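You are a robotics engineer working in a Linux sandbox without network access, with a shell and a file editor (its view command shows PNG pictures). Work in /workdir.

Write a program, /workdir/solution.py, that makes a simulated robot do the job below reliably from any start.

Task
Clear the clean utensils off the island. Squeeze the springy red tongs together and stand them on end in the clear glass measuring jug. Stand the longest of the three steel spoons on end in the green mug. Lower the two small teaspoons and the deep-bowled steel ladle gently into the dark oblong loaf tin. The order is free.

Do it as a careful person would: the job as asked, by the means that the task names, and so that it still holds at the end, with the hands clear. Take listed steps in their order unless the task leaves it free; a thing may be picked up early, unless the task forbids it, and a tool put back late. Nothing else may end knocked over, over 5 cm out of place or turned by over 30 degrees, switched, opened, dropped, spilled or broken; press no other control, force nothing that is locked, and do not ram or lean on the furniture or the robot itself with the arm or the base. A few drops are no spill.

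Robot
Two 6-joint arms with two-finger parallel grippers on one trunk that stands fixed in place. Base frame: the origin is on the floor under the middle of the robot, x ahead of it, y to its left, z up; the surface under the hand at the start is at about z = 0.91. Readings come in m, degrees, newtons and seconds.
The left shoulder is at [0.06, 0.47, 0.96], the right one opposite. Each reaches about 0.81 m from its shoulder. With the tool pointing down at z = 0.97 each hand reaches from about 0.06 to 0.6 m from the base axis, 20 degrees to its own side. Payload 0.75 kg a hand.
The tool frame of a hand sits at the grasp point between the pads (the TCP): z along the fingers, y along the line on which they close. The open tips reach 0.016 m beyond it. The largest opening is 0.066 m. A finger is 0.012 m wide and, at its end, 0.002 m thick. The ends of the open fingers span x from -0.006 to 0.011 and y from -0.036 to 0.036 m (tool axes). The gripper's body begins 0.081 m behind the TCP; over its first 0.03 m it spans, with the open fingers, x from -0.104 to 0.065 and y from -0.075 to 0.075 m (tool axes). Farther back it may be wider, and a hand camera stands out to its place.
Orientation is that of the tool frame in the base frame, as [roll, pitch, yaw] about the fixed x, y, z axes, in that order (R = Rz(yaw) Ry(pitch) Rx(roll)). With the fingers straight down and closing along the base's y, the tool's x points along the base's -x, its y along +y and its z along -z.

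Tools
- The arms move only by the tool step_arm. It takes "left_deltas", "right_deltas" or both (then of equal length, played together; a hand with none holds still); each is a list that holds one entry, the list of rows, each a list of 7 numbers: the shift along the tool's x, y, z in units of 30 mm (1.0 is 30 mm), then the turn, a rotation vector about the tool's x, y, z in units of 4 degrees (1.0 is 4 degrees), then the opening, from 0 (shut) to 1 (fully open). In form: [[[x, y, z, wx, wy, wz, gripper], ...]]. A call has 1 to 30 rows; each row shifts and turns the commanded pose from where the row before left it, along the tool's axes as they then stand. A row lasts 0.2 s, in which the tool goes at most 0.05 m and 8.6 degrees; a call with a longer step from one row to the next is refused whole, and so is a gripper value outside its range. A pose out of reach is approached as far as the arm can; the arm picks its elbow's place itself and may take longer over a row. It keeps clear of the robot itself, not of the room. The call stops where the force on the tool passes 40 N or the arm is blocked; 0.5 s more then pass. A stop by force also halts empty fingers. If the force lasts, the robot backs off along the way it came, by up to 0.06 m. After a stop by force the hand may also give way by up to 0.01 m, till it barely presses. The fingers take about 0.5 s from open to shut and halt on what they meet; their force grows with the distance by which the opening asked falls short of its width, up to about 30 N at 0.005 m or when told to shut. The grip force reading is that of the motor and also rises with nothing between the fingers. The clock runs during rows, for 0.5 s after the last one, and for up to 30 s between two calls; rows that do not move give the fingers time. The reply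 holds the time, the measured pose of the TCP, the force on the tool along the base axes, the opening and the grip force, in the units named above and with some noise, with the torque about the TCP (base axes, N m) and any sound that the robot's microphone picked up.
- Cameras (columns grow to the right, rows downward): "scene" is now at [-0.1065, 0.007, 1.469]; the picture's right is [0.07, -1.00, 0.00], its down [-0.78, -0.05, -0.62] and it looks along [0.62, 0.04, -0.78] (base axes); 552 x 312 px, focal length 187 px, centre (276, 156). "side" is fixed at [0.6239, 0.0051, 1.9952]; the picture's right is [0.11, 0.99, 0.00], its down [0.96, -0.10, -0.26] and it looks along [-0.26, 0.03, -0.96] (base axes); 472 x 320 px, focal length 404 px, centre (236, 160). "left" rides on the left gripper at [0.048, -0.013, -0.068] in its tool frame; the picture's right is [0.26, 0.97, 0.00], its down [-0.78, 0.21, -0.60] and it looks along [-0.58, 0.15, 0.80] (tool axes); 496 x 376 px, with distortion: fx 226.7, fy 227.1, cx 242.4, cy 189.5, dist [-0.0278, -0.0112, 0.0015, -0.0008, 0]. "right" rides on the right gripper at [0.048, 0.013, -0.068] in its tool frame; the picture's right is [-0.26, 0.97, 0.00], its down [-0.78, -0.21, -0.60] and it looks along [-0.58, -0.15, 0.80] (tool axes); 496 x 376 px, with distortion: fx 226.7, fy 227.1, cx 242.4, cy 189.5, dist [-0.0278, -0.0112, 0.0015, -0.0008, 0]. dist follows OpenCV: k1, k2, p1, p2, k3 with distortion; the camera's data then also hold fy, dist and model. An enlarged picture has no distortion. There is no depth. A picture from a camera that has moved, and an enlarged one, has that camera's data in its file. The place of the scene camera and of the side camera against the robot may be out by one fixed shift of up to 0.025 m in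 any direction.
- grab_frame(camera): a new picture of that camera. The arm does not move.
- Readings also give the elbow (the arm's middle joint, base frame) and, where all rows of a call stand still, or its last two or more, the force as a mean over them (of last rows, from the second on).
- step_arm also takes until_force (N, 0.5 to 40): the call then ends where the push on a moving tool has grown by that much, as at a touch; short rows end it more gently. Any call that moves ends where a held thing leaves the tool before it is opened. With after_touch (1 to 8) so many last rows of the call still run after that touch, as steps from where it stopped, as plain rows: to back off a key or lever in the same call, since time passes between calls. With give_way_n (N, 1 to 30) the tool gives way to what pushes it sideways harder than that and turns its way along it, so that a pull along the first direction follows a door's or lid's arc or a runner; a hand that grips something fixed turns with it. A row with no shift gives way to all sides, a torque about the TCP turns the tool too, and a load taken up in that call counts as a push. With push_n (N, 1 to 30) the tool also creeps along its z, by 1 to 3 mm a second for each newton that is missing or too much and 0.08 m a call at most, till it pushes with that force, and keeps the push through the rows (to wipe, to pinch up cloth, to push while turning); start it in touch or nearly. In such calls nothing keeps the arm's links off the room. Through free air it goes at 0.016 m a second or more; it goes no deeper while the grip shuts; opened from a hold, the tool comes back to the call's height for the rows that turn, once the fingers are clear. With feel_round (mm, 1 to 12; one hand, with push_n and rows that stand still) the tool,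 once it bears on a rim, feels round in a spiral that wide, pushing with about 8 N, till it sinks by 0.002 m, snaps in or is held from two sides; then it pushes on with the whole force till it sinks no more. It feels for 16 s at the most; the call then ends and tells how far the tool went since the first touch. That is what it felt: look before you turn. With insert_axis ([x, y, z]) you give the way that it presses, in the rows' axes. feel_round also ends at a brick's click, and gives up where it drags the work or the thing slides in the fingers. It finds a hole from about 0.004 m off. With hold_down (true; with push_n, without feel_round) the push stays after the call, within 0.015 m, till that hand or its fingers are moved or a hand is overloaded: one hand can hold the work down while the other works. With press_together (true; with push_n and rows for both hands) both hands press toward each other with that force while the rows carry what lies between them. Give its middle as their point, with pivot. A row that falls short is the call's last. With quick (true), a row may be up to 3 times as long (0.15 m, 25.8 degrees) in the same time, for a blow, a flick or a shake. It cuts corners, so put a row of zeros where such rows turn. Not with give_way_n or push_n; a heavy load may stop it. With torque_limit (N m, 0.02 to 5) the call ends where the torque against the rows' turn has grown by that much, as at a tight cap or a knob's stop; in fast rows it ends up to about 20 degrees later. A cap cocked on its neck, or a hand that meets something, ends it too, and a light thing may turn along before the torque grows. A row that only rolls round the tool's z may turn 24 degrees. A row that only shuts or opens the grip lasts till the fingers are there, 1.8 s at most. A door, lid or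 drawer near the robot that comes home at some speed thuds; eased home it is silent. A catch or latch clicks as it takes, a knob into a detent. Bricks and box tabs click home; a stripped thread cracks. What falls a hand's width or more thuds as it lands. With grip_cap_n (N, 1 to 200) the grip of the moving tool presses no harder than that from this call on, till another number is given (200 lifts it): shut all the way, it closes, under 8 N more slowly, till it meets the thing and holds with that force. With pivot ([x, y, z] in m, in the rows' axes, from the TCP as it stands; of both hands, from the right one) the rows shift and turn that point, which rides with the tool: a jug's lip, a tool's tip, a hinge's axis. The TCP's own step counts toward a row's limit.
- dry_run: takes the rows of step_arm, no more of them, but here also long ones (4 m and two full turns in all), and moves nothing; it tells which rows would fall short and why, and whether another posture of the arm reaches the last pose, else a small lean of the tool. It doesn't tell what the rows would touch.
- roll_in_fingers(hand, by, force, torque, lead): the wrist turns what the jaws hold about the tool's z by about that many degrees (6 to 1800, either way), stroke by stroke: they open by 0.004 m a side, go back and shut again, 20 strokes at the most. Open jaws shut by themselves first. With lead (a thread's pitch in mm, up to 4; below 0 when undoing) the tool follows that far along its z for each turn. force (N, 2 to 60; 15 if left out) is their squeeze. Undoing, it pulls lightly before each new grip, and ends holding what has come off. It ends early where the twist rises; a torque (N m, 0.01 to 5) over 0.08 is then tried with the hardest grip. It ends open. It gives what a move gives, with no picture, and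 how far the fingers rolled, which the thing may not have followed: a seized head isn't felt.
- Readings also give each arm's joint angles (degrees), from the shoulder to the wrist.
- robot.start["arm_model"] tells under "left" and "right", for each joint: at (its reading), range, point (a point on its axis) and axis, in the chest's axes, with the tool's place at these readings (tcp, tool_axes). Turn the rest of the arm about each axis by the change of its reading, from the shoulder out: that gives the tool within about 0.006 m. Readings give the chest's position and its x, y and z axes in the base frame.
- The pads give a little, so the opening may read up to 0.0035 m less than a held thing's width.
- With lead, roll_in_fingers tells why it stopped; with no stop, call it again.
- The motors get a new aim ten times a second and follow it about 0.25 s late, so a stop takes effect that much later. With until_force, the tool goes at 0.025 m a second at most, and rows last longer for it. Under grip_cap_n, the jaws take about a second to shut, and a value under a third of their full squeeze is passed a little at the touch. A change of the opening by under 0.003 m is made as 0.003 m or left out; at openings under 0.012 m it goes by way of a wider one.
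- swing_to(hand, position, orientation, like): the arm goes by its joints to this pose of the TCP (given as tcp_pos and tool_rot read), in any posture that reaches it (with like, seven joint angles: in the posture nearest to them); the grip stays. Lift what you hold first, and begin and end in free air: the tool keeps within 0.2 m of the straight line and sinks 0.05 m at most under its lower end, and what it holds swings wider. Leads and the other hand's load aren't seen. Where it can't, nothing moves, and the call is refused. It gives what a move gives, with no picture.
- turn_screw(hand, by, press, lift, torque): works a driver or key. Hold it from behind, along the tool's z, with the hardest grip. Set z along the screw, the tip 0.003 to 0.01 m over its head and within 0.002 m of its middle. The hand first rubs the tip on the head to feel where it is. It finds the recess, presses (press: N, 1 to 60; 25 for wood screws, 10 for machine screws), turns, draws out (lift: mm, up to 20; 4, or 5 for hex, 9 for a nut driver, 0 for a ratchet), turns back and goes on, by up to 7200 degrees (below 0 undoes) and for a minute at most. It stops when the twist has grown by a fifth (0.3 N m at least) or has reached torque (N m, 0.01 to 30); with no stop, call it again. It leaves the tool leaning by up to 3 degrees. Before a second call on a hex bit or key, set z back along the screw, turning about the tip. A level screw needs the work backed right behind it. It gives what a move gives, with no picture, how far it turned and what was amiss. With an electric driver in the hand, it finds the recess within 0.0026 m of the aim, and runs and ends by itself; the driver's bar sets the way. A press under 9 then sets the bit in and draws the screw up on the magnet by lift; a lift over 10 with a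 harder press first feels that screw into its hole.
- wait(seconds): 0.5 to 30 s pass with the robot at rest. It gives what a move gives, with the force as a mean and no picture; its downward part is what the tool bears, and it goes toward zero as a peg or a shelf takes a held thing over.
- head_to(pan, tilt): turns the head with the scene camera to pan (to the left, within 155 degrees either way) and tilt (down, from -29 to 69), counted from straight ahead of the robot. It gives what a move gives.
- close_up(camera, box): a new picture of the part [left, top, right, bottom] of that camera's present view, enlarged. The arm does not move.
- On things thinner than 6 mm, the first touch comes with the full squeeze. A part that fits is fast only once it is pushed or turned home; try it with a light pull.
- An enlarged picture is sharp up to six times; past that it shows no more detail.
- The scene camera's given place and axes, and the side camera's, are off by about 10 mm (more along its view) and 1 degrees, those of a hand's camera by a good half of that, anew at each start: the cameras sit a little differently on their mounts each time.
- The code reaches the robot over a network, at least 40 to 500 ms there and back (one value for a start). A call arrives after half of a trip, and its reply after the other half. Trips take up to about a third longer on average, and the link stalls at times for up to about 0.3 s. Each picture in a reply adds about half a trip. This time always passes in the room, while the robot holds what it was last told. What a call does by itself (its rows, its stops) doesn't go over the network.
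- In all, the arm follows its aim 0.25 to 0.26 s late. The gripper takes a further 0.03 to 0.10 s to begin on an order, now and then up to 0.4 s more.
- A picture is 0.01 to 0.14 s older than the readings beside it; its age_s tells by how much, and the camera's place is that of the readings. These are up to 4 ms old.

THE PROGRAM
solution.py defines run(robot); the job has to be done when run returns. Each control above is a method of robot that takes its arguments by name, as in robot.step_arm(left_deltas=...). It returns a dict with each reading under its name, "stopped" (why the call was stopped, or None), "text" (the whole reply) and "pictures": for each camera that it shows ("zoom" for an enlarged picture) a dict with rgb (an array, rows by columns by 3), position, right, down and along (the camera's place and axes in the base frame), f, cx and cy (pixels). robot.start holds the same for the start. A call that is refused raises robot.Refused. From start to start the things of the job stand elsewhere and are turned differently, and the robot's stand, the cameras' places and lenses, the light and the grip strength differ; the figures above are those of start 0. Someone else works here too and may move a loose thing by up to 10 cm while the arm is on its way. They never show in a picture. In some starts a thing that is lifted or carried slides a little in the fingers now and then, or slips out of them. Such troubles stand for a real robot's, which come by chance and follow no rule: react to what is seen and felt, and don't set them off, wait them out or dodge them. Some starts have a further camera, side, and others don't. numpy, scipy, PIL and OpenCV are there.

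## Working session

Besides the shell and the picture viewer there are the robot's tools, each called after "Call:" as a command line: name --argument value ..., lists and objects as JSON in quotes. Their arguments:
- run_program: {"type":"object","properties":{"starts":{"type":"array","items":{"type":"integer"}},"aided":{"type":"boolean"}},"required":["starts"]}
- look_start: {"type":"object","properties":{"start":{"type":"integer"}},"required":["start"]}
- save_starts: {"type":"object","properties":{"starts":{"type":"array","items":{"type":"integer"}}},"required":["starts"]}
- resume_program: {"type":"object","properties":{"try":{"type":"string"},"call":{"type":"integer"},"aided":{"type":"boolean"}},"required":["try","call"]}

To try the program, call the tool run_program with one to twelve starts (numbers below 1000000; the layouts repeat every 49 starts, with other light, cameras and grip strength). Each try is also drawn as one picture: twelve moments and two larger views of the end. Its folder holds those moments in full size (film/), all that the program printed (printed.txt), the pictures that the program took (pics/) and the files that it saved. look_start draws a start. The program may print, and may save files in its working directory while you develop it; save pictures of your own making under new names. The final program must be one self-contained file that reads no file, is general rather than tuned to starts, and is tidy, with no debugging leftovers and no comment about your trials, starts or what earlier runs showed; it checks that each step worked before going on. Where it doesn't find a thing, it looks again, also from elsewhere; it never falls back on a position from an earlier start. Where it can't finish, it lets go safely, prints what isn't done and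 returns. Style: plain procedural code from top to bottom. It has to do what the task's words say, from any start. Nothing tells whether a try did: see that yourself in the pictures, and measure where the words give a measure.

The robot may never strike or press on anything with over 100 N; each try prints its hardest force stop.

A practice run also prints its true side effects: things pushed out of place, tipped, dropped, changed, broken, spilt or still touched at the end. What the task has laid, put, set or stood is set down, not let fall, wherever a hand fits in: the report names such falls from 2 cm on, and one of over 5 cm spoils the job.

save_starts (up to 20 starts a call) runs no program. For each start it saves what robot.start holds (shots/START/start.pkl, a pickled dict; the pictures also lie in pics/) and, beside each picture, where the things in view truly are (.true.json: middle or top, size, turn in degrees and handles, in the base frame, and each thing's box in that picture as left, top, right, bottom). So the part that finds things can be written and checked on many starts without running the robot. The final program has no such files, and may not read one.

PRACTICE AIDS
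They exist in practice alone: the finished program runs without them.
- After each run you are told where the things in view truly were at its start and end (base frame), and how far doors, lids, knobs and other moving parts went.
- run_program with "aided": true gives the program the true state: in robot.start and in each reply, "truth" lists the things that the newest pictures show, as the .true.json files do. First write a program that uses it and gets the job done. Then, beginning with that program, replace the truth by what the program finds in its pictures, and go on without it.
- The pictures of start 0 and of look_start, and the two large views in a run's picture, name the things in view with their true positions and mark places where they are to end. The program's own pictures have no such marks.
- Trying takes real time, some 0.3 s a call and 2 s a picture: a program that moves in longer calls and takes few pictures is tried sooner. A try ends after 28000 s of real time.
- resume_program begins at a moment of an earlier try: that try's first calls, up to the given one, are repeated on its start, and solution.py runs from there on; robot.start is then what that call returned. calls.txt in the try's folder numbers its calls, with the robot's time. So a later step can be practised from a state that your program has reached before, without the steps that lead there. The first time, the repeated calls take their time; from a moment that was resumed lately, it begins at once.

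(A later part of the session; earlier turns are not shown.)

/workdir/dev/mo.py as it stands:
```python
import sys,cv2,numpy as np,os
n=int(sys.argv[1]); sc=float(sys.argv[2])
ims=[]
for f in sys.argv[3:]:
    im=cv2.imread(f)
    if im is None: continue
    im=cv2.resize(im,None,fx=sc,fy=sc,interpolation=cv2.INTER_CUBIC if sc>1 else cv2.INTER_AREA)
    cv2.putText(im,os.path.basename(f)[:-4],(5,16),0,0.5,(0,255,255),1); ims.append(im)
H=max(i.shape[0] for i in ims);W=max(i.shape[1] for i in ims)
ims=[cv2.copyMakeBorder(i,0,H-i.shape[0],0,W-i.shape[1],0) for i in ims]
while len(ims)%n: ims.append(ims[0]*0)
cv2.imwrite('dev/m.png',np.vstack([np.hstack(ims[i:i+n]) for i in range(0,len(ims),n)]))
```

Call:
run_program --starts '[0,3]' --aided true

```text
start 0: the program ran to its end; ended at 168 s after 144 calls; force stops 1, the hardest at 43 N; side effects: none; picture: runs/005_start0/film.png
truly, at the start (base frame, m): tongs middle [0.419, -0.321, 0.925], turned 94.0 degrees; measuring jug top [0.58, -0.18, 0.917], turned -90.0 degrees; spoon middle [0.39, 0.03, 0.919], turned -90.0 degrees; mug top [0.641, 0.025, 0.917], turned 138.0 degrees; teaspoon middle [0.483, 0.143, 0.917], turned 97.0 degrees; loaf tin middle [0.3, -0.18, 0.945], turned -90.0 degrees; teaspoon middle [0.307, 0.083, 0.917], turned 82.0 degrees; sauce ladle middle [0.532, -0.356, 0.94], turned 72.0 degrees; torch gas knob middle [0.525, 0.595, 1.058], turned to 0.0 degrees (shut 0.0, open 90.0); torch igniter middle [0.514, 0.624, 1.03], slid to -0.0 (shut 0.0, open 0.005); kitchen torch middle [0.535, 0.569, 0.98], turned -70.0 degrees; baked custard middle [0.56, 0.465, 0.934], turned -60.0 degrees; measuring jug middle [0.58, -0.157, 0.969], turned -90.0 degrees; sugar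 bowl middle [0.545, 0.35, 0.946], turned -90.0 degrees; kitchen timer dial middle [0.665, 0.43, 0.958], turned to 0.0 degrees (shut 0.0, open 355.0); kitchen timer middle [0.665, 0.43, 0.927], turned -100.0 degrees
truly, at the end (base frame, m): tongs middle [0.419, -0.321, 0.925], turned 94.0 degrees; measuring jug top [0.58, -0.18, 0.917], turned -90.0 degrees; spoon middle [0.39, 0.03, 0.919], turned -90.0 degrees; mug top [0.641, 0.025, 0.917], turned 138.0 degrees; teaspoon middle [0.483, 0.143, 0.917], turned 97.0 degrees; loaf tin middle [0.3, -0.18, 0.945], turned -90.0 degrees; teaspoon middle [0.307, 0.083, 0.917], turned 82.0 degrees; sauce ladle middle [0.532, -0.356, 0.94], turned 72.0 degrees; torch gas knob middle [0.525, 0.595, 1.058], turned to 0.0 degrees (shut 0.0, open 90.0); kitchen torch middle [0.535, 0.569, 0.98], turned -70.0 degrees; baked custard middle [0.56, 0.465, 0.934], turned -60.0 degrees; sugar bowl middle [0.545, 0.35, 0.946], turned -90.0 degrees
truly, parts that move: torch gas knob turns from 0 (shut) to 90 (open) degrees: 0 at the start, 0 to 0 on the way, 0 at the end; torch igniter slides from 0 (shut) to 5 (open) mm: -0 at the start, -0 to -0 on the way, -0 at the end; kitchen timer dial turns from 0 (shut) to 355 (open) degrees: 0 at the start, 0 to 0 on the way, 0 at the end; left island door turns from 0 (shut) to 90 (open) degrees: 0 at the start, 0 to 0 on the way, 0 at the end
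.1 [0.5073, -0.0953, 1.1749] [  7.3   4.7 -25.1] [14.7, 12.6, 6.8] [ 40.   11.5  70.7   0.   40.5 169.6] [-0.1  2.5 -0.   0.1  0.3 -0.5]
126 right 141.4 [0.5511, -0.0506, 1.1902] [ 1.1 -0.6 -9.8] [-8.0, -7.0, -1.0] [  40.7   19.2   66.6   -2.4   20.2 -167.4] [-0.2  0.4  0.6  0.   0.   0.1]
127 right 143.0 [0.5512, -0.0504, 1.1902] [ 1.2 -0.4 -9.8] [-7.4, -6.7, -1.5] [  40.8   19.2   66.6   -2.3   20.2 -167.5] [-0.1  0.4  0.6  0.1  0.   0. ]
129 right 147.4 [0.4565, -0.0947, 1.1795] [  6.5   5.3 -20.5] [12.9, 9.6, 3.7] [ 32.9   4.   86.2  53.5  38.4 100.8] [ 0.2  2.2 -0.  -0.1 -0.1 -0.3]
130 right 149.0 [0.4564, -0.0949, 1.1796] [  6.4   5.1 -20.4] [12.3, 8.9, 3.7] [ 32.9   4.   86.3  53.6  38.4 100.8] [ 0.2  2.2  0.1 -0.  -0.1 -0.3]
132 right 151.2 [0.3043, -0.2964, 1.189] [  4.3   3.6 -11. ] [2.5, 0.8, -7.2] [ 36.8 -18.5  85.9  -2.1  94.8   6.5] [-0.1  1.5  0.6  0.3 -0.1  0.2]
133 right 152.8 [0.3035, -0.297, 1.1899] [  3.5   3.  -10.1] [4.4, 2.9, -0.5] [ 36.8 -18.6  85.8  -2.2  94.9   6.4] [-0.1  1.4  0.5  0.2  0.   0.1]
135 right 154.4 [0.3024, -0.2976, 1.1438] [ 2.4  2.4 -6.2] [9.4, 6.6, 8.8] [ 36.9 -21.8  97.7  -2.3  85.8   6.4] [-0.   1.5 -0.4  0.1  0.5 -0.3]
136 right 155.2 [0.3024, -0.2975, 1.1391] [ 2.4  2.5 -5.9] [8.8, 6.3, 8.8] [ 36.9 -22.   98.8  -2.3  85.    6.5] [-0.   1.5 -0.4  0.1  0.6 -0.2]
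137 right 156.1 [0.3016, -0.2982, 1.1389] [  1.6   1.8 -11.1] [1.0, 1.4, -7.6] [ 36.9 -22.   98.8  -2.3  85.3   6.5] [-0.   1.3  0.7  0.1 -0.  -0.2]
138 right 157.0 [0.3013, -0.2984, 1.1457] [ 1.3  1.6 -9.3] [-1.6, 0.6, -9.2] [ 36.9 -22.   97.6  -2.3  86.2   6.5] [-0.   1.   0.7  0.1 -0.1 -0.2]
139 right 157.8 [0.3078, -0.301, 1.1504] [-2.2 -1.  -4.6] [-7.6, -3.5, -7.3] [ 35.6 -21.5  96.4  -1.9  86.3   5.4] [ 0.2  0.1  0.7 -0.   0.4  0.1]
140 right 158.7 [0.304, -0.2972, 1.1488] [ 4.   2.8 -6.2] [10.1, 5.4, 6.9] [ 36.7 -21.6  96.7  -2.2  86.2   6.4] [-0.2  1.4 -0.2  0.2 -0.1 -0.3]
141 right 159.5 [0.2988, -0.2904, 1.1501] [-1.2 -0.4 -4.9] [-5.0, -5.8, -9.4] [ 38.9 -21.7  96.6  -2.8  86.2   8.4] [ 0.   0.2  0.6  0.2  0.1 -0.2]
142 right 160.3 [0.3029, -0.2959, 1.149] [ 2.9  4.1 -6. ] [8.3, 6.8, 7.4] [ 37.3 -21.6  96.7  -2.5  86.3   7. ] [ 0.4  1.4 -0.2 -0.1  0.   0.3]
143 right 165.9 [0.3024, -0.2968, 1.1483] [ 2.4  3.2 -6.7] [5.1, 5.7, 3.3] [ 37.2 -21.7  96.9  -2.5  86.3   7. ] [ 0.3  1.3  0.  -0.1  0.   0.3]
144 right 167.9 [0.2539, -0.5514, 1.1934] [ 3.9 -1.4 -6.6] [1.3, 0.7, -8.4] [-22.6 -21.3  85.2  -0.2 117.7 -22.7] [ 0.2  1.2  0.5 -0.2 -0.1  0.1]

start 3: the program ran to its end; ended at 178 s after 144 calls; force stops 0; side effects: none; picture: runs/005_start3/film.png
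truly, at the start (base frame, m): tongs middle [0.416, -0.248, 0.925], turned 90.0 degrees; spoon middle [0.416, 0.019, 0.919], turned 81.0 degrees; mug top [0.532, 0.074, 0.917], turned -108.0 degrees; teaspoon middle [0.504, 0.205, 0.917], turned -121.0 degrees; loaf tin middle [0.3, -0.13, 0.945], turned -90.0 degrees; teaspoon middle [0.302, 0.209, 0.917], turned -13.0 degrees; sauce ladle middle [0.51, -0.366, 0.94], turned 72.0 degrees; torch gas knob middle [0.525, 0.645, 1.058], turned to 0.0 degrees (shut 0.0, open 90.0); kitchen torch middle [0.534, 0.619, 0.98], turned -70.0 degrees; sugar bowl middle [0.545, 0.4, 0.946], turned -90.0 degrees; measuring jug middle [0.58, -0.107, 0.969], turned -90.0 degrees; baked custard middle [0.56, 0.515, 0.934], turned -60.0 degrees; mug middle [0.527, 0.057, 0.957], turned -108.0 degrees; kitchen timer dial middle [0.665, 0.48, 0.958], turned to 0.0 degrees (shut 0.0, open 355.0); kitchen timer middle [0.665, 0.48, 0.927], turned -100.0 degrees; ramekin middle [0.668, -0.197, 0.934], turned 12.0 degrees
truly, at the end (base frame, m): tongs middle [0.416, -0.248, 0.925], turned 90.0 degrees; spoon middle [0.416, 0.019, 0.919], turned 81.0 degrees; mug top [0.532, 0.074, 0.917], turned -108.0 degrees; teaspoon middle [0.504, 0.205, 0.917], turned -121.0 degrees; loaf tin middle [0.3, -0.13, 0.945], turned -90.0 degrees; teaspoon middle [0.302, 0.209, 0.917], turned -13.0 degrees; sauce ladle middle [0.51, -0.366, 0.94], turned 72.0 degrees; torch gas knob middle [0.525, 0.645, 1.058], turned to 0.0 degrees (shut 0.0, open 90.0); kitchen torch middle [0.534, 0.619, 0.98], turned -70.0 degrees; baked custard middle [0.56, 0.515, 0.934], turned -60.0 degrees; sugar bowl middle [0.545, 0.4, 0.946], turned -90.0 degrees
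truly, parts that move: torch gas knob turns from 0 (shut) to 90 (open) degrees: 0 at the start, 0 to 0 on the way, 0 at the end; kitchen timer dial turns from 0 (shut) to 355 (open) degrees: 0 at the start, 0 to 0 on the way, 0 at the end; torch igniter slides from 0 (shut) to 5 (open) mm: -0 at the start, -0 to -0 on the way, -0 at the end; right island door turns from 0 (shut) to 90 (open) degrees: 0 at the start, 0 to 0 on the way, 0 at the end
947, 1.1731] [  7.5   5.3 -26.9] [16.9, 13.0, 7.8] [ 40.1  11.7  70.7  -0.4  40.5 170.3] [ 0.   2.7 -0.  -0.3  0.3  0.2]
126 right 150.4 [0.5507, -0.0503, 1.1885] [  0.7  -0.3 -11.5] [-15.1, -12.7, -6.6] [  40.7   19.2   66.6   -1.8   20.8 -167.8] [-0.2  0.4  0.6  0.6  0.6 -0.3]
127 right 152.0 [0.5508, -0.0502, 1.189] [  0.8  -0.2 -11. ] [-12.9, -10.6, -5.4] [  40.7   19.2   66.5   -1.8   20.7 -167.8] [-0.2  0.4  0.5  0.6  0.5 -0.3]
129 right 156.6 [0.4573, -0.0946, 1.1782] [  7.3   5.4 -21.8] [15.4, 10.7, 3.5] [ 32.8   4.3  86.   53.6  38.6 100.5] [ 0.1  2.5 -0.2 -0.   0.1 -0.6]
130 right 158.3 [0.4572, -0.0949, 1.1783] [  7.2   5.1 -21.7] [12.5, 10.4, 3.4] [ 32.8   4.2  86.1  53.7  38.6 100.5] [ 0.1  2.4 -0.1  0.1  0.1 -0.6]
132 right 160.6 [0.3046, -0.2953, 1.1889] [  4.6   4.7 -11.1] [4.0, 3.7, -4.8] [ 36.7 -18.3  85.7  -1.8  94.7   6.5] [-0.2  1.7  0.4  0.6 -0.2  0.2]
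133 right 162.3 [0.3044, -0.2958, 1.1894] [  4.4   4.2 -10.6] [4.0, 3.6, -4.7] [ 36.7 -18.4  85.7  -1.8  94.8   6.4] [-0.2  1.6  0.4  0.6 -0.1  0.1]
135 right 164.1 [0.3022, -0.2975, 1.1424] [ 2.2  2.5 -7.6] [9.3, 8.8, 10.1] [ 36.8 -21.7  97.9  -1.9  85.8   6.5] [-0.1  1.6 -0.2  0.5  0.5 -0.2]
136 right 164.9 [0.3024, -0.2975, 1.1379] [ 2.4  2.5 -7.1] [10.0, 7.8, 9.9] [ 36.7 -21.9  99.   -1.9  85.    6.6] [-0.2  1.6 -0.2  0.5  0.6 -0.1]
137 right 165.9 [0.3019, -0.298, 1.1386] [  1.9   2.  -11.4] [2.7, 1.1, -7.6] [ 36.7 -21.9  98.8  -2.   85.3   6.6] [-0.2  1.4  0.7  0.4 -0.  -0.1]
138 right 166.8 [0.302, -0.2984, 1.1434] [  2.    1.6 -11.6] [2.1, 0.5, -9.0] [ 36.8 -22.   97.9  -2.2  85.8   6.6] [-0.1  1.   1.   0.2 -0.5 -0.1]
139 right 167.7 [0.3077, -0.3014, 1.1509] [-2.3 -1.4 -4.1] [-8.7, -3.4, -9.8] [ 35.5 -21.8  96.6  -1.9  85.9   5.3] [ 0.1 -0.2  0.9 -0.  -0.   0. ]
140 right 168.6 [0.3041, -0.2978, 1.149] [ 4.1  2.2 -6. ] [10.2, 6.2, 6.9] [ 36.6 -21.8  96.9  -2.1  85.9   6.4] [-0.3  1.2  0.   0.3 -0.4 -0.3]
141 right 169.5 [0.2992, -0.2914, 1.1493] [-0.8 -1.4 -5.7] [-3.8, -4.5, -7.8] [ 38.6 -21.9  96.9  -2.8  86.    8.4] [-0.3  0.   0.9  0.2 -0.1 -0.2]
142 right 170.3 [0.3028, -0.2964, 1.1488] [ 2.8  3.6 -6.2] [7.6, 7.1, 7.5] [ 37.2 -21.8  97.   -2.5  86.    6.9] [ 0.3  1.2  0.1 -0.1 -0.3  0.2]
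143 right 176.0 [0.3022, -0.2974, 1.148] [ 2.2  2.6 -7. ] [5.6, 5.0, 4.1] [ 37.1 -21.9  97.2  -2.4  86.    6.9] [ 0.2  1.1  0.3 -0.  -0.3  0.2]
144 right 178.1 [0.2548, -0.5519, 1.1914] [ 4.8 -1.9 -8.6] [2.4, 0.8, -8.4] [-22.9 -21.2  85.6   0.  117.4 -23. ] [-0.1  1.3  0.9 -0.  -0.4 -0.2]
```

```bash
cd /workdir && ls -la --time-style=full-iso runs/005_start0/printed.txt runs/005_start3/printed.txt && cut -c1-170 runs/005_start0/printed.txt | head -90; ls runs/005_start0/pics/*.png | xargs -n1 basename | tr '\n' ' '; python3 dev/mo.py 3 1 $(ls runs/005_start0/pics/*zoom.png | head -12)
```

```text
-rw-r--r-- 1 agent agent 14098 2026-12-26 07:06:57.355085873 +0000 runs/005_start0/printed.txt
-rw-r--r-- 1 agent agent 14064 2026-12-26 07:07:04.901357059 +0000 runs/005_start3/printed.txt
1 right 2.2 [0.2555, -0.5513, 1.196] [ 5.5 -1.3 -4. ] [8.2, -3.3, 8.9] [-22.6 -21.3  84.7   0.  117.5 -22.7] [ 0.2  1.2  0.  -0.  -0.3  0.1]
2 left 3.5 [0.255, 0.5503, 1.1916] [ 5.   0.3 -8.4] [1.5, 1.2, -9.4] [ 2.230e+01 -2.130e+01  8.560e+01  1.000e-01  1.174e+02  2.240e+01] [-0.5  1.2  0.9  0.1 -0.4 -0.4]
17 left 8.7 [0.3004, 0.3318, 1.0309] [0.4 1.8 0.9] [0.9, 0.5, 6.5] [-30.1 -15.1 111.7   0.3  83.5 -30.2] [ 0.2 -0.  -0.1  0.3  0.3  0.1]
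21 left 11.2 [0.2994, 0.3304, 1.0296] [-0.6  0.4 -0.4] [-3.4, 0.7, 3.5] [-30.3 -15.  111.8  -0.   83.3  59.6] [-0.   0.1 -0.   0.   0.1 -0.1]
25 left 14.4 [0.4186, 0.0513, 1.141] [-1.4  1.3 -9. ] [-12.5, 9.4, -2.6] [-31.4  14.1  90.3 -91.9  58.4 102.6] [ 0.1  0.2  0.9  0.5  0.2 -0. ]
29 left 17.5 [0.3051, 0.3458, 1.1883] [  5.1  -4.2 -11.7] [0.7, -0.6, -9.1] [-26.8  -9.5  75.5  -0.2 116.4 -26.2] [-0.2  1.8  0.7 -0.2 -0.1  0.4]
30 left 19.1 [0.3011, 0.3297, 0.9938] [ 1.1 -0.3 -6.2] [12.8, -6.5, 3.5] [-30.2 -12.5 116.4  -0.   77.7  14.4] [ 0.1  1.6 -0.3  0.   0.3 -0.3]
31 left 20.2 [0.301, 0.3299, 0.9714] [ 1.  -0.1  1.4] [1.1, -0.4, 6.6] [-30.2 -12.2 120.6  -0.   71.8  14.9] [ 0.1  0.3 -0.5  0.   0.4  0.2]
32 step_arm STOP stopped in row 11 (left hand): the force on the tool changed by as much as was asked; the commanded pose now lies on the row's line, as far along as the 
32 left 23.1 [0.3003, 0.3293, 0.9257] [ 0.3 -0.7 15.7] [2.9, -1.8, 1.4] [-3.040e+01 -8.700e+00  1.266e+02  1.000e-01  6.220e+01  1.450e+01] [-0.1 -1.3 -1.9  0.1  3.4 -0.2
['time_s: 23.1', 'left_tcp_pos: [0.3003, 0.3293, 0.9257]', 'left_tool_rot: [180.0, 0.0, 135.2]']
35 left 25.1 [0.2983, 0.3303, 0.9258] [-1.7  0.3 15.8] [-4.0, 2.2, -2.5] [-30.4  -8.7 126.6  -0.   62.9  14.5] [-0.1 -1.3 -1.9  0.   4.1 -0.2]
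36 left 25.9 [0.2991, 0.3296, 0.9258] [-0.9 -0.4 18.8] [0.9, -0.8, 5.8] [-30.5  -8.7 126.6  -0.   62.6  14.4] [-0.2 -1.7 -2.2  0.   4.4 -0.3]
37 left 26.7 [0.2996, 0.3296, 0.9256] [-0.4 -0.4 21.6] [-0.1, -1.1, 15.0] [-3.040e+01 -8.700e+00  1.266e+02  1.000e-01  6.240e+01  1.440e+01] [-0.1 -2.  -2.5  0.1  4.8 -0
38 left 27.5 [0.2997, 0.3298, 0.9255] [-0.3 -0.2 24.5] [-0.6, -1.0, 25.3] [-3.040e+01 -8.800e+00  1.267e+02  1.000e-01  6.220e+01  1.440e+01] [-0.1 -2.5 -2.7  0.1  5.3 -0
39 left 28.3 [0.2994, 0.3298, 0.9256] [-0.6 -0.2 19.6] [-4.2, -0.1, 6.4] [-3.040e+01 -8.800e+00  1.267e+02  1.000e-01  6.230e+01  1.440e+01] [-0.1 -1.9 -2.2  0.1  4.3 -0.
40 left 29.1 [0.2977, 0.3308, 0.9258] [-2.3  0.8 14.8] [-5.4, 2.4, -4.7] [-30.4  -8.8 126.6  -0.   63.   14.5] [-0.1 -1.3 -1.8  0.   3.9 -0.2]
41 left 29.9 [0.2959, 0.3315, 0.9273] [-4.1  1.5 11.3] [-4.1, 2.1, -7.8] [-30.4  -8.8 126.3  -0.   64.1  14.5] [-0.1 -0.8 -1.6  0.   4.  -0.2]
42 left 30.8 [0.2966, 0.3314, 0.9307] [-3.4  1.4  9.7] [-1.5, 0.1, -9.5] [-30.4  -8.8 125.6  -0.   65.1  14.5] [-0.1 -0.3 -1.7  0.   3.9 -0.2]
43 left 32.8 [0.2995, 0.3303, 1.0281] [-0.5  0.3  7.1] [0.6, -0.6, -8.6] [-30.2 -13.6 110.8  -0.   85.   14.7] [ 0.1  1.2 -2.5  0.   3.5 -0. ]
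44 left 34.3 [0.3498, 0.2025, 1.0947] [-0.2  2.5 -5.3] [-12.2, 12.4, -10.3] [-42.7   7.9  73.3   0.1  99.5   2.2] [ 0.3  0.   1.   0.1 -0.3  0.2]
45 left 36.0 [0.3498, 0.2017, 1.0952] [-0.2  1.7 -4.8] [-11.3, 11.7, -10.5] [-42.8   8.1  73.   -0.   99.6   2.1] [ 0.2  0.2  0.7  0.  -0.2  0.1]
47 left 37.4 [0.3603, 0.0536, 1.0927] [ 0.3  3.6 -7.3] [-13.1, 18.0, -11.4] [-53.6  24.1  50.9  -1.6  91.5   6. ] [ 0.2  0.2  0.9 -0.   0.3  0.1]
48 left 39.0 [0.3609, 0.0527, 1.0932] [ 0.9  2.7 -6.8] [-12.7, 17.5, -9.6] [-53.6  24.2  50.7  -1.6  91.5   6. ] [ 0.2  0.3  0.7 -0.   0.3  0.1]
50 left 41.2 [0.3605, 0.0506, 1.1128] [ 0.5  0.6 -7.2] [-8.4, 12.5, -6.8] [-53.8  26.4  43.3  -1.4  96.4  95.4] [ 0.   0.4  0.8  0.2 -0.2 -0.4]
51 left 42.8 [0.3605, 0.0504, 1.1127] [ 0.5  0.4 -7.3] [-2.4, 3.6, 0.0] [-53.8  26.4  43.3  -1.4  96.4  95.5] [ 0.   0.4  0.8  0.2 -0.2 -0.3]
53 left 46.1 [0.4537, 0.2457, 1.1024] [  3.7  -4.3 -17.6] [20.2, -12.9, 11.1] [-29.6  14.7  62.8  -0.2  94.8 -89.3] [-0.2  2.3  0.1 -0.1 -0.   0.1]
54 left 47.8 [0.4535, 0.2459, 1.1023] [  3.5  -4.1 -17.7] [19.1, -10.4, 10.8] [-29.6  14.6  62.9  -0.2  94.8 -89.3] [-0.2  2.2  0.2 -0.1 -0.   0.1]
56 left 51.0 [0.4538, 0.2474, 1.1026] [  3.8  -2.6 -17.4] [12.5, -7.5, 5.1] [-29.5  14.5  62.9  -0.   94.9  90.1] [-0.1  2.1  0.2  0.1  0.1 -0.5]
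57 left 52.7 [0.4538, 0.2475, 1.103] [  3.8  -2.5 -17. ] [5.6, -1.8, -2.9] [-29.5  14.5  62.9  -0.   94.9  90.3] [-0.1  2.1  0.2  0.1  0.1 -0.3]
59 left 54.7 [0.5079, 0.0956, 1.1743] [  7.9  -4.4 -25.7] [17.7, -13.5, 9.4] [-40.   11.6  70.5   0.3  40.7 169.3] [ 0.1  2.6 -0.2  0.2  0.5 -0.6]
60 left 56.4 [0.5081, 0.0953, 1.1741] [  8.1  -4.7 -25.9] [16.4, -13.2, 9.2] [-40.   11.6  70.8   0.3  40.3 169.5] [ 0.1  2.6  0.1  0.2  0.1 -0.4]
62 left 61.7 [0.5504, 0.0498, 1.1888] [  0.4  -0.2 -11.2] [-17.3, 14.3, -8.8] [ -40.8   19.3   66.6    1.6   20.7 -171.3] [ 0.1  0.5  0.6 -0.8  0.5  1.2]
63 left 63.3 [0.5506, 0.0496, 1.1893] [  0.6  -0.4 -10.7] [-15.5, 11.8, -7.8] [ -40.8   19.3   66.5    1.6   20.7 -171.3] [ 0.1  0.5  0.5 -0.8  0.5  1.2]
65 left 65.4 [0.4574, 0.0948, 1.1788] [  7.4  -5.2 -21.2] [15.0, -10.1, 4.3] [ -32.9    4.1   86.2  -53.4   38.2 -140.7] [-0.2  2.3 -0.   0.2 -0.3  0.4]
66 left 67.0 [0.4568, 0.0951, 1.1789] [  6.8  -4.9 -21.1] [12.1, -10.1, 3.1] [ -32.9    4.    86.3  -53.4   38.3 -140.7] [-0.2  2.2  0.1  0.2 -0.2  0.4]
68 left 69.8 [0.305, 0.2969, 1.1883] [  5.   -3.1 -11.7] [3.5, -2.1, -6.1] [-36.7 -18.5  86.    2.2  94.6  -6.7] [ 0.2  1.5  0.7 -0.2 -0.3 -0.4]
69 left 71.4 [0.3047, 0.2969, 1.1893] [  4.7  -3.1 -10.7] [4.1, -2.3, -4.4] [-36.8 -18.5  85.9   2.3  94.7  -6.6] [ 0.1  1.5  0.6 -0.1 -0.2 -0.3]
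71 left 73.0 [0.3024, 0.2984, 1.1431] [ 2.4 -1.6 -6.9] [10.1, -7.3, 10.1] [-36.8 -21.9  98.    2.3  85.7  -6.7] [ 0.1  1.4 -0.1 -0.1  0.4 -0. ]
72 left 73.8 [0.3023, 0.2978, 1.1384] [ 2.3 -2.2 -6.6] [10.0, -6.5, 9.7] [-37.  -22.1  99.1   2.4  84.8  -6.9] [-0.1  1.4 -0.1  0.   0.4 -0.2]
73 left 74.6 [0.3016, 0.2983, 1.1393] [  1.6  -1.7 -10.7] [0.4, 0.8, -9.4] [-37.  -22.1  98.9   2.4  85.1  -6.9] [-0.1  1.2  0.8  0.  -0.2 -0.2]
74 left 75.5 [0.3011, 0.299, 1.1448] [  1.1  -1.  -10.2] [-2.4, 0.6, -10.0] [-37.  -22.1  97.8   2.4  86.   -6.8] [-0.1  0.9  0.9  0.  -0.3 -0.1]
75 left 76.3 [0.3074, 0.3016, 1.151] [-2.6  1.6 -4. ] [-9.7, 4.7, -10.4] [-35.7 -21.7  96.5   2.2  86.1  -5.6] [-0.3 -0.1  0.8  0.3  0.2 -0.3]
76 left 77.1 [0.3042, 0.2978, 1.1499] [ 4.2 -2.2 -5.1] [11.5, -6.4, 7.9] [-36.7 -21.6  96.6   2.3  86.3  -6.6] [ 0.2  1.4 -0.3 -0.1  0.   0.1]
77 left 78.0 [0.3035, 0.3064, 1.1499] [ 3.5 -3.6 -5.1] [9.5, -8.8, 8.0] [-35.3 -22.6  97.4   2.   86.5  -5.2] [-0.5  1.5 -0.3  0.3  0.1 -0.6]
78 left 78.8 [0.2999, 0.3012, 1.1498] [-0.1  1.2 -5.2] [-0.2, 1.9, -3.1] [-36.7 -22.6  97.4   2.3  86.5  -6.6] [ 0.2  0.4  0.5 -0.1  0.2  0.1]
79 left 84.4 [0.2999, 0.3006, 1.1503] [-0.1  0.6 -4.7] [0.2, 1.4, -1.5] [-36.8 -22.6  97.3   2.4  86.5  -6.6] [0.1 0.4 0.4 0.  0.2 0.1]
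80 left 86.4 [0.2501, 0.5494, 1.1962] [ 0.1 -0.6 -3.8] [-6.6, -3.9, -13.9] [ 22.5 -22.5  85.5   0.2 117.5  22.8] [-0.3 -0.   0.8  0.2 -0.3 -0. ]
81 right 87.9 [0.271, -0.4512, 1.0265] [ 1.  -1.2 -3.5] [11.1, -0.1, 5.8] [ 5.000e+00 -2.680e+01  1.222e+02  1.000e-01  8.590e+01  4.900e+00] [-0.4  1.3 -0.2  0.1  0.3 -0
85 right 90.4 [0.2706, -0.4498, 1.0259] [ 0.6  0.2 -4.1] [5.8, -0.2, 2.1] [  5.5 -27.  122.5   0.   85.6 -83.9] [ 0.1  1.1  0.1 -0.  -0.   0.7]
89 right 93.5 [0.4197, -0.0517, 1.1411] [-0.3 -1.7 -8.9] [-12.0, -9.0, -2.3] [  31.4   14.1   90.1   91.4   58.1 -102.1] [-0.1  0.2  0.7 -1.  -0.1  0.5]
93 right 96.7 [0.3048, -0.3469, 1.1898] [  4.8   3.1 -10.2] [0.2, 1.4, -8.4] [ 26.6  -9.7  75.4   0.2 116.4  26.1] [ 0.   1.6  0.6  0.2 -0.1 -0.5]
94 right 98.5 [0.2702, -0.4489, 0.997] [ 0.2  1.1 -3. ] [10.0, 1.5, 4.2] [ 5.800e+00 -2.610e+01  1.274e+02 -1.000e-01  7.990e+01 -3.900e+01] [ 0.4  1.2 -0.3 -0.1  0.3  0.
95 right 99.6 [0.2697, -0.4495, 0.971] [-0.3  0.5  1. ] [0.0, 0.9, 6.3] [  5.5 -25.6 132.1   0.   73.8 -39.2] [ 0.1  0.2 -0.4 -0.   0.5  0.4]
96 step_arm STOP stopped in row 11 (right hand): the force on the tool changed by as much as was asked; the commanded pose now lies on the row's line, as far along as the
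96 right 102.4 [0.2706, -0.4496, 0.9268] [ 0.6  0.4 16.8] [-1.2, 1.8, 3.3] [  5.6 -21.9 138.4   0.   63.5 -39.4] [ 0.2 -1.6 -2.3 -0.   4.   0.2]
['time_s: 102.4', 'left_tcp_pos: [0.2503, 0.5503, 1.1981]', 'left_tool_rot: [-180.0, -0.4, -179.9]']
99 right 104.4 [0.2707, -0.4496, 0.9269] [ 0.7  0.4 16.9] [-2.4, 1.1, 4.1] [  5.6 -21.9 138.4   0.   63.5 -39.4] [ 0.2 -1.6 -2.3 -0.   4.   0.2]
100 right 105.2 [0.2709, -0.4497, 0.9269] [ 0.9  0.3 19.9] [-4.0, -1.5, 13.8] [ 5.600e+00 -2.190e+01  1.384e+02 -1.000e-01  6.350e+01 -3.950e+01] [ 0.2 -2.  -2.7 -0.1  4.
101 right 106.0 [0.2713, -0.45, 0.9268] [ 1.3  0.  22.8] [-2.3, -1.0, 28.0] [  5.6 -22.  138.5  -0.2  63.3 -39.6] [ 0.2 -2.5 -3.  -0.2  5.3 -0. ]
102 step_arm STOP stopped in row 1 (right hand): the force on the tool passed its limit at 43 N (the readings are from after the stop); the commanded pose is now the meas
102 right 107.2 [0.271, -0.4497, 0.9269] [ 1.   0.3 25.9] [-3.8, 0.8, 1.5] [ 5.600e+00 -2.210e+01  1.386e+02 -1.000e-01  6.320e+01 -4.000e+01] [ 0.2 -3.  -3.2 -0.1  5.9 -
103 right 108.0 [0.2689, -0.4499, 0.9276] [-1.1  0.1 21.6] [-1.7, -0.9, -8.0] [  5.6 -22.2 138.5  -0.2  64.  -39.9] [ 0.2 -2.4 -2.7 -0.2  5.5 -0.3]
104 right 108.8 [0.2686, -0.4499, 0.9313] [-1.4  0.1 20.3] [2.1, -0.1, -8.7] [  5.6 -22.3 137.8  -0.2  65.2 -39.9] [ 0.2 -1.9 -2.8 -0.2  5.4 -0.3]
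105 right 109.6 [0.2697, -0.4499, 0.9352] [-0.3  0.1 19.2] [2.3, 0.2, -9.7] [  5.6 -22.4 137.1  -0.2  66.1 -39.9] [ 0.2 -1.4 -2.9 -0.2  5.1 -0.3]
106 right 110.5 [0.2693, -0.4499, 0.941] [-0.7  0.1 20. ] [1.9, -0.6, -9.3] [  5.6 -23.1 136.4  -0.2  67.4 -39.9] [ 0.2 -1.6 -3.  -0.2  5.2 -0.3]
107 right 112.5 [0.2709, -0.4499, 1.0402] [ 0.9  0.1 19.2] [1.5, -0.5, -8.2] [  5.8 -27.5 120.2  -0.3  88.  -39.8] [ 0.4  0.4 -3.9 -0.3  4.2 -0.2]
108 right 114.2 [0.3496, -0.2018, 1.0947] [-0.4 -1.8 -5.3] [-11.8, -9.7, -10.1] [42.8  8.1 73.1  0.  99.7 -2.2] [-0.2  0.2  0.8 -0.  -0.1 -0.2]
109 right 115.8 [0.3495, -0.2009, 1.095] [-0.5 -0.9 -5. ] [-10.2, -10.0, -8.1] [42.9  8.2 72.9  0.  99.8 -2.2] [-0.1  0.3  0.6 -0.  -0.  -0.2]
111 right 117.3 [0.3599, -0.0532, 1.0924] [-0.1 -3.2 -7.6] [-12.6, -17.1, -9.9] [53.7 24.3 50.6  1.6 91.8 -5.6] [-0.1  0.4  0.6  0.   0.6  0.3]
112 right 118.9 [0.3608, -0.0513, 1.0927] [ 0.8 -1.3 -7.3] [-3.8, -6.2, -1.5] [53.7 24.5 50.4  1.6 91.4 -5.7] [-0.1  0.6  0.4  0.   0.2  0.2]
114 right 121.1 [0.3604, -0.0494, 1.1132] [ 0.4  0.6 -6.8] [-13.7, -18.5, -13.3] [53.8 26.4 43.1  1.9 96.3 83.6] [-0.   0.4  0.6  0.3 -0.3 -0.6]
115 right 122.7 [0.3606, -0.0495, 1.1137] [ 0.6  0.5 -6.3] [-13.6, -18.5, -12.7] [53.8 26.7 42.6  1.8 96.7 84. ] [-0.   0.7  0.1  0.2  0.1 -0.2]
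117 right 125.9 [0.4543, -0.2455, 1.1028] [  4.3   4.5 -17.2] [17.5, 11.1, 7.9] [ 29.6  14.9  62.4   0.1  95.1 -90.3] [ 0.2  2.5 -0.3 -0.   0.3  0.3]
118 right 127.5 [0.4538, -0.247, 1.1024] [  3.8   3.  -17.6] [10.2, 6.9, 4.1] [ 29.4  14.7  62.8   0.1  95.  -90.6] [ 0.   2.3  0.1 -0.   0.2  0. ]
120 right 130.8 [0.4538, -0.2476, 1.102] [  3.8   2.4 -18. ] [3.3, 2.7, -3.5] [29.4 14.5 63.1  0.1 94.8 89.2] [ 0.   2.1  0.4 -0.  -0.  -0.2]
121 right 132.4 [0.4537, -0.2476, 1.1025] [  3.7   2.4 -17.5] [5.5, 2.1, -1.9] [29.4 14.5 63.1  0.1 94.8 89.2] [ 0.   2.1  0.4 -0.  -0.  -0.2]
123 right 134.4 [0.5074, -0.0954, 1.1749] [  7.4   4.6 -25.1] [15.9, 12.7, 7.5] [ 40.   11.5  70.7   0.   40.6 169.6] [-0.1  2.5 -0.   0.1  0.4 -0.5]
124 right 136.1 [0.5073, -0.0953, 1.1749] [  7.3   4.7 -25.1] [14.7, 12.6, 6.8] [ 40.   11.5  70.7   0.   40.5 169.6] [-0.1  2.5 -0.   0.1  0.3 -0.5]
126 right 141.4 [0.5511, -0.0506, 1.1902] [ 1.1 -0.6 -9.8] [-8.0, -7.0, -1.0] [  40.7   19.2   66.6   -2.4   20.2 -167.4] [-0.2  0.4  0.6  0.   0.   0.1]
127 right 143.0 [0.5512, -0.0504, 1.1902] [ 1.2 -0.4 -9.8] [-7.4, -6.7, -1.5] [  40.8   19.2   66.6   -2.3   20.2 -167.5] [-0.1  0.4  0.6  0.1  0.   0. ]
129 right 147.4 [0.4565, -0.0947, 1.1795] [  6.5   5.3 -20.5] [12.9, 9.6, 3.7] [ 32.9   4.   86.2  53.5  38.4 100.8] [ 0.2  2.2 -0.  -0.1 -0.1 -0.3]
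130 right 149.0 [0.4564, -0.0949, 1.1796] [  6.4   5.1 -20.4] [12.3, 8.9, 3.7] [ 32.9   4.   86.3  53.6  38.4 100.8] [ 0.2  2.2  0.1 -0.  -0.1 -0.3]
132 right 151.2 [0.3043, -0.2964, 1.189] [  4.3   3.6 -11. ] [2.5, 0.8, -7.2] [ 36.8 -18.5  85.9  -2.1  94.8   6.5] [-0.1  1.5  0.6  0.3 -0.1  0.2]
133 right 152.8 [0.3035, -0.297, 1.1899] [  3.5   3.  -10.1] [4.4, 2.9, -0.5] [ 36.8 -18.6  85.8  -2.2  94.9   6.4] [-0.1  1.4  0.5  0.2  0.   0.1]
135 right 154.4 [0.3024, -0.2976, 1.1438] [ 2.4  2.4 -6.2] [9.4, 6.6, 8.8] [ 36.9 -21.8  97.7  -2.3  85.8   6.4] [-0.   1.5 -0.4  0.1  0.5 -0.3]
136 right 155.2 [0.3024, -0.2975, 1.1391] [ 2.4  2.5 -5.9] [8.8, 6.3, 8.8] [ 36.9 -22.   98.8  -2.3  85.    6.5] [-0.   1.5 -0.4  0.1  0.6 -0.2]
137 right 156.1 [0.3016, -0.2982, 1.1389] [  1.6   1.8 -11.1] [1.0, 1.4, -7.6] [ 36.9 -22.   98.8  -2.3  85.3   6.5] [-0.   1.3  0.7  0.1 -0.  -0.2]
138 right 157.0 [0.3013, -0.2984, 1.1457] [ 1.3  1.6 -9.3] [-1.6, 0.6, -9.2] [ 36.9 -22.   97.6  -2.3  86.2   6.5] [-0.   1.   0.7  0.1 -0.1 -0.2]
139 right 157.8 [0.3078, -0.301, 1.1504] [-2.2 -1.  -4.6] [-7.6, -3.5, -7.3] [ 35.6 -21.5  96.4  -1.9  86.3   5.4] [ 0.2  0.1  0.7 -0.   0.4  0.1]
000_left.png 000_right.png 000_scene.png 000_side.png 004_scene.png 005_zoom.png 006_zoom.png 007_zoom.png 008_zoom.png 009_zoom.png 010_zoom.png 011_zoom.png 012_zoom.png 013_zoom.png 014_zoom.png 015_zoom.png 016_zoom.png 018_zoom.png 019_zoom.png 020_left.png 023_zoom.png 024_zoom.png 025_left.png 027_zoom.png 028_zoom.png 029_left.png 036_zoom.png 037_left.png 051_left.png 054_left.png 058_left.png 062_left.png 065_left.png 069_left.png 073_left.png 077_left.png 080_left.png 095_zoom.png 096_zoom.png 097_right.png 100_zoom.png 101_zoom.png 102_right.png 104_zoom.png 105_zoom.png 106_right.png 113_zoom.png 114_right.png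 128_right.png 131_right.png 135_right.png 139_right.png 142_right.png 146_right.png 150_right.png 153_right.png 157_right.png 
```

View /workdir/dev/m.png

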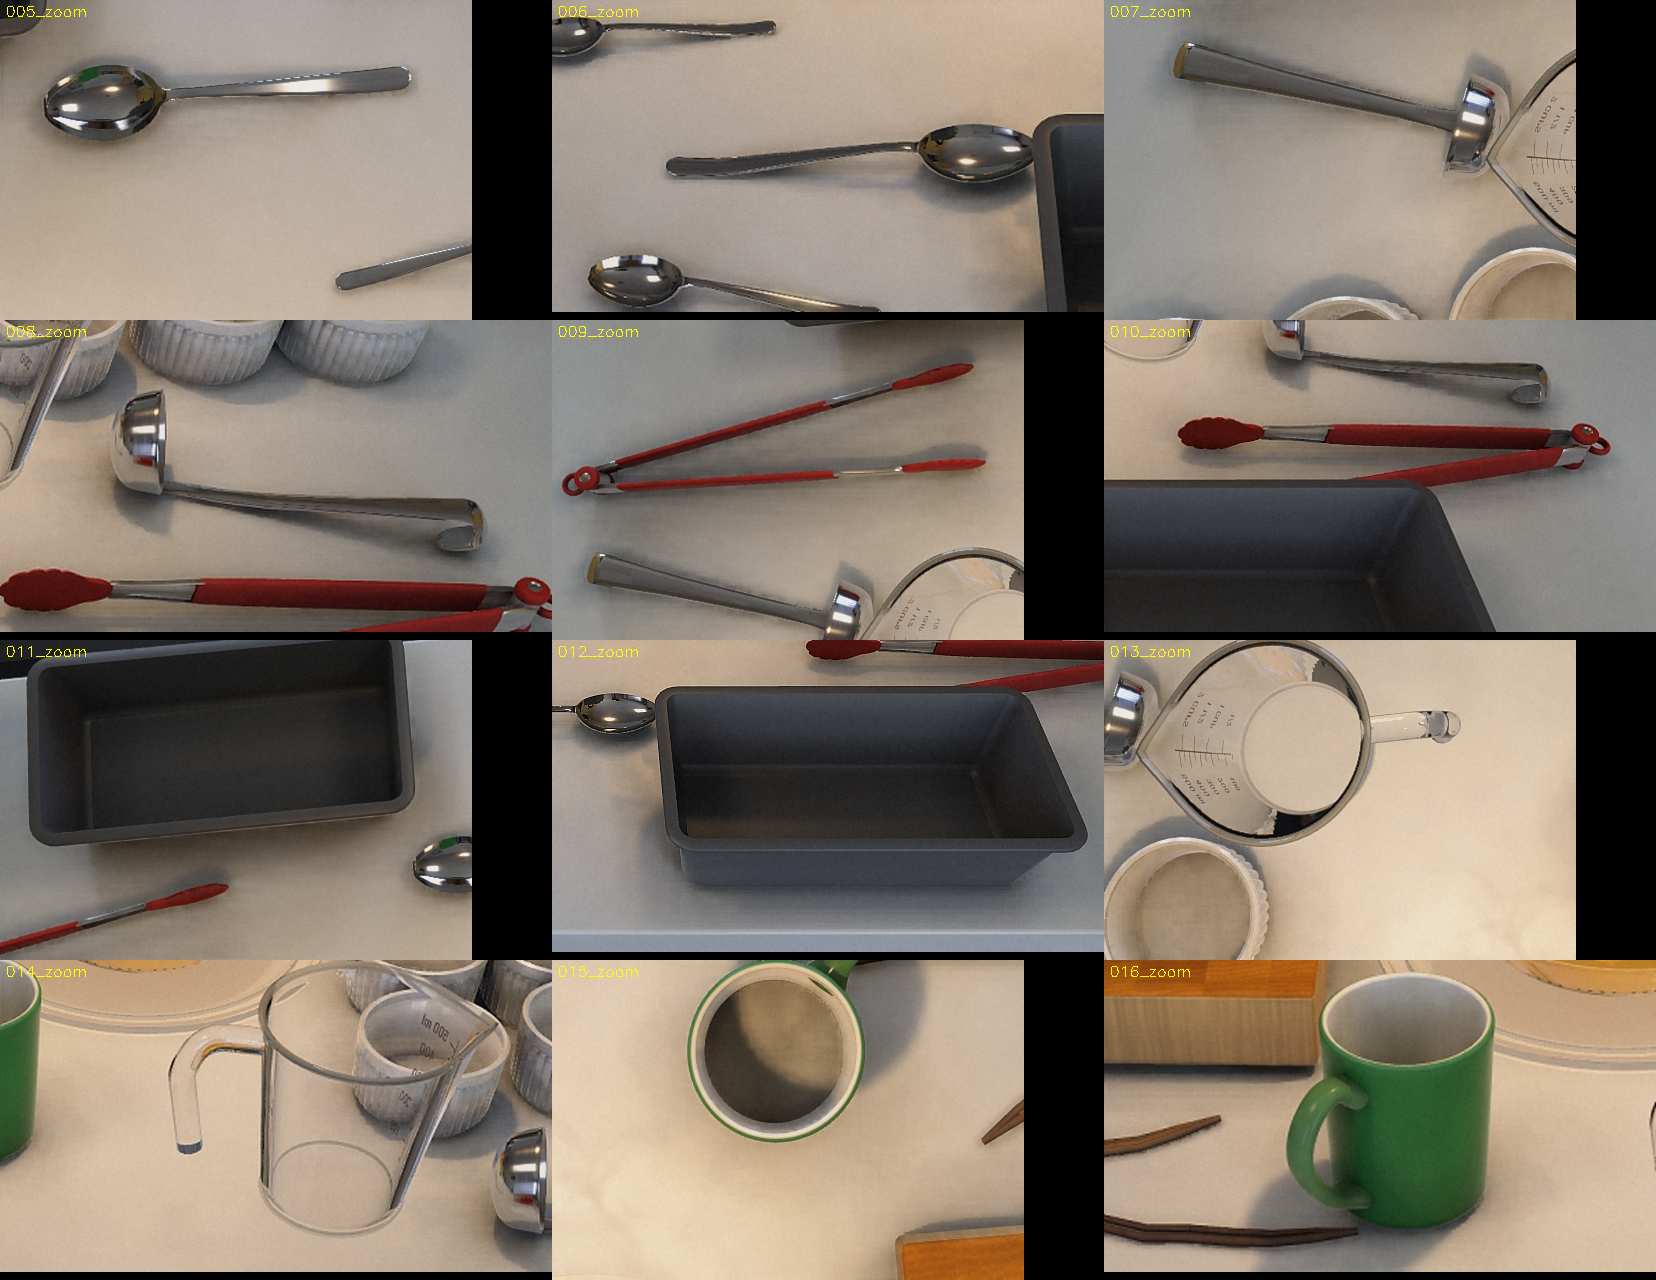

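```bash
cd /workdir && P=runs/005_start0/pics; python3 dev/mo.py 3 1.1 $P/018_zoom.png $P/023_zoom.png $P/027_zoom.png $P/095_zoom.png $P/100_zoom.png $P/104_zoom.png $P/028_zoom.png $P/105_zoom.png $P/036_zoom.png
```

```text
(no output)
```

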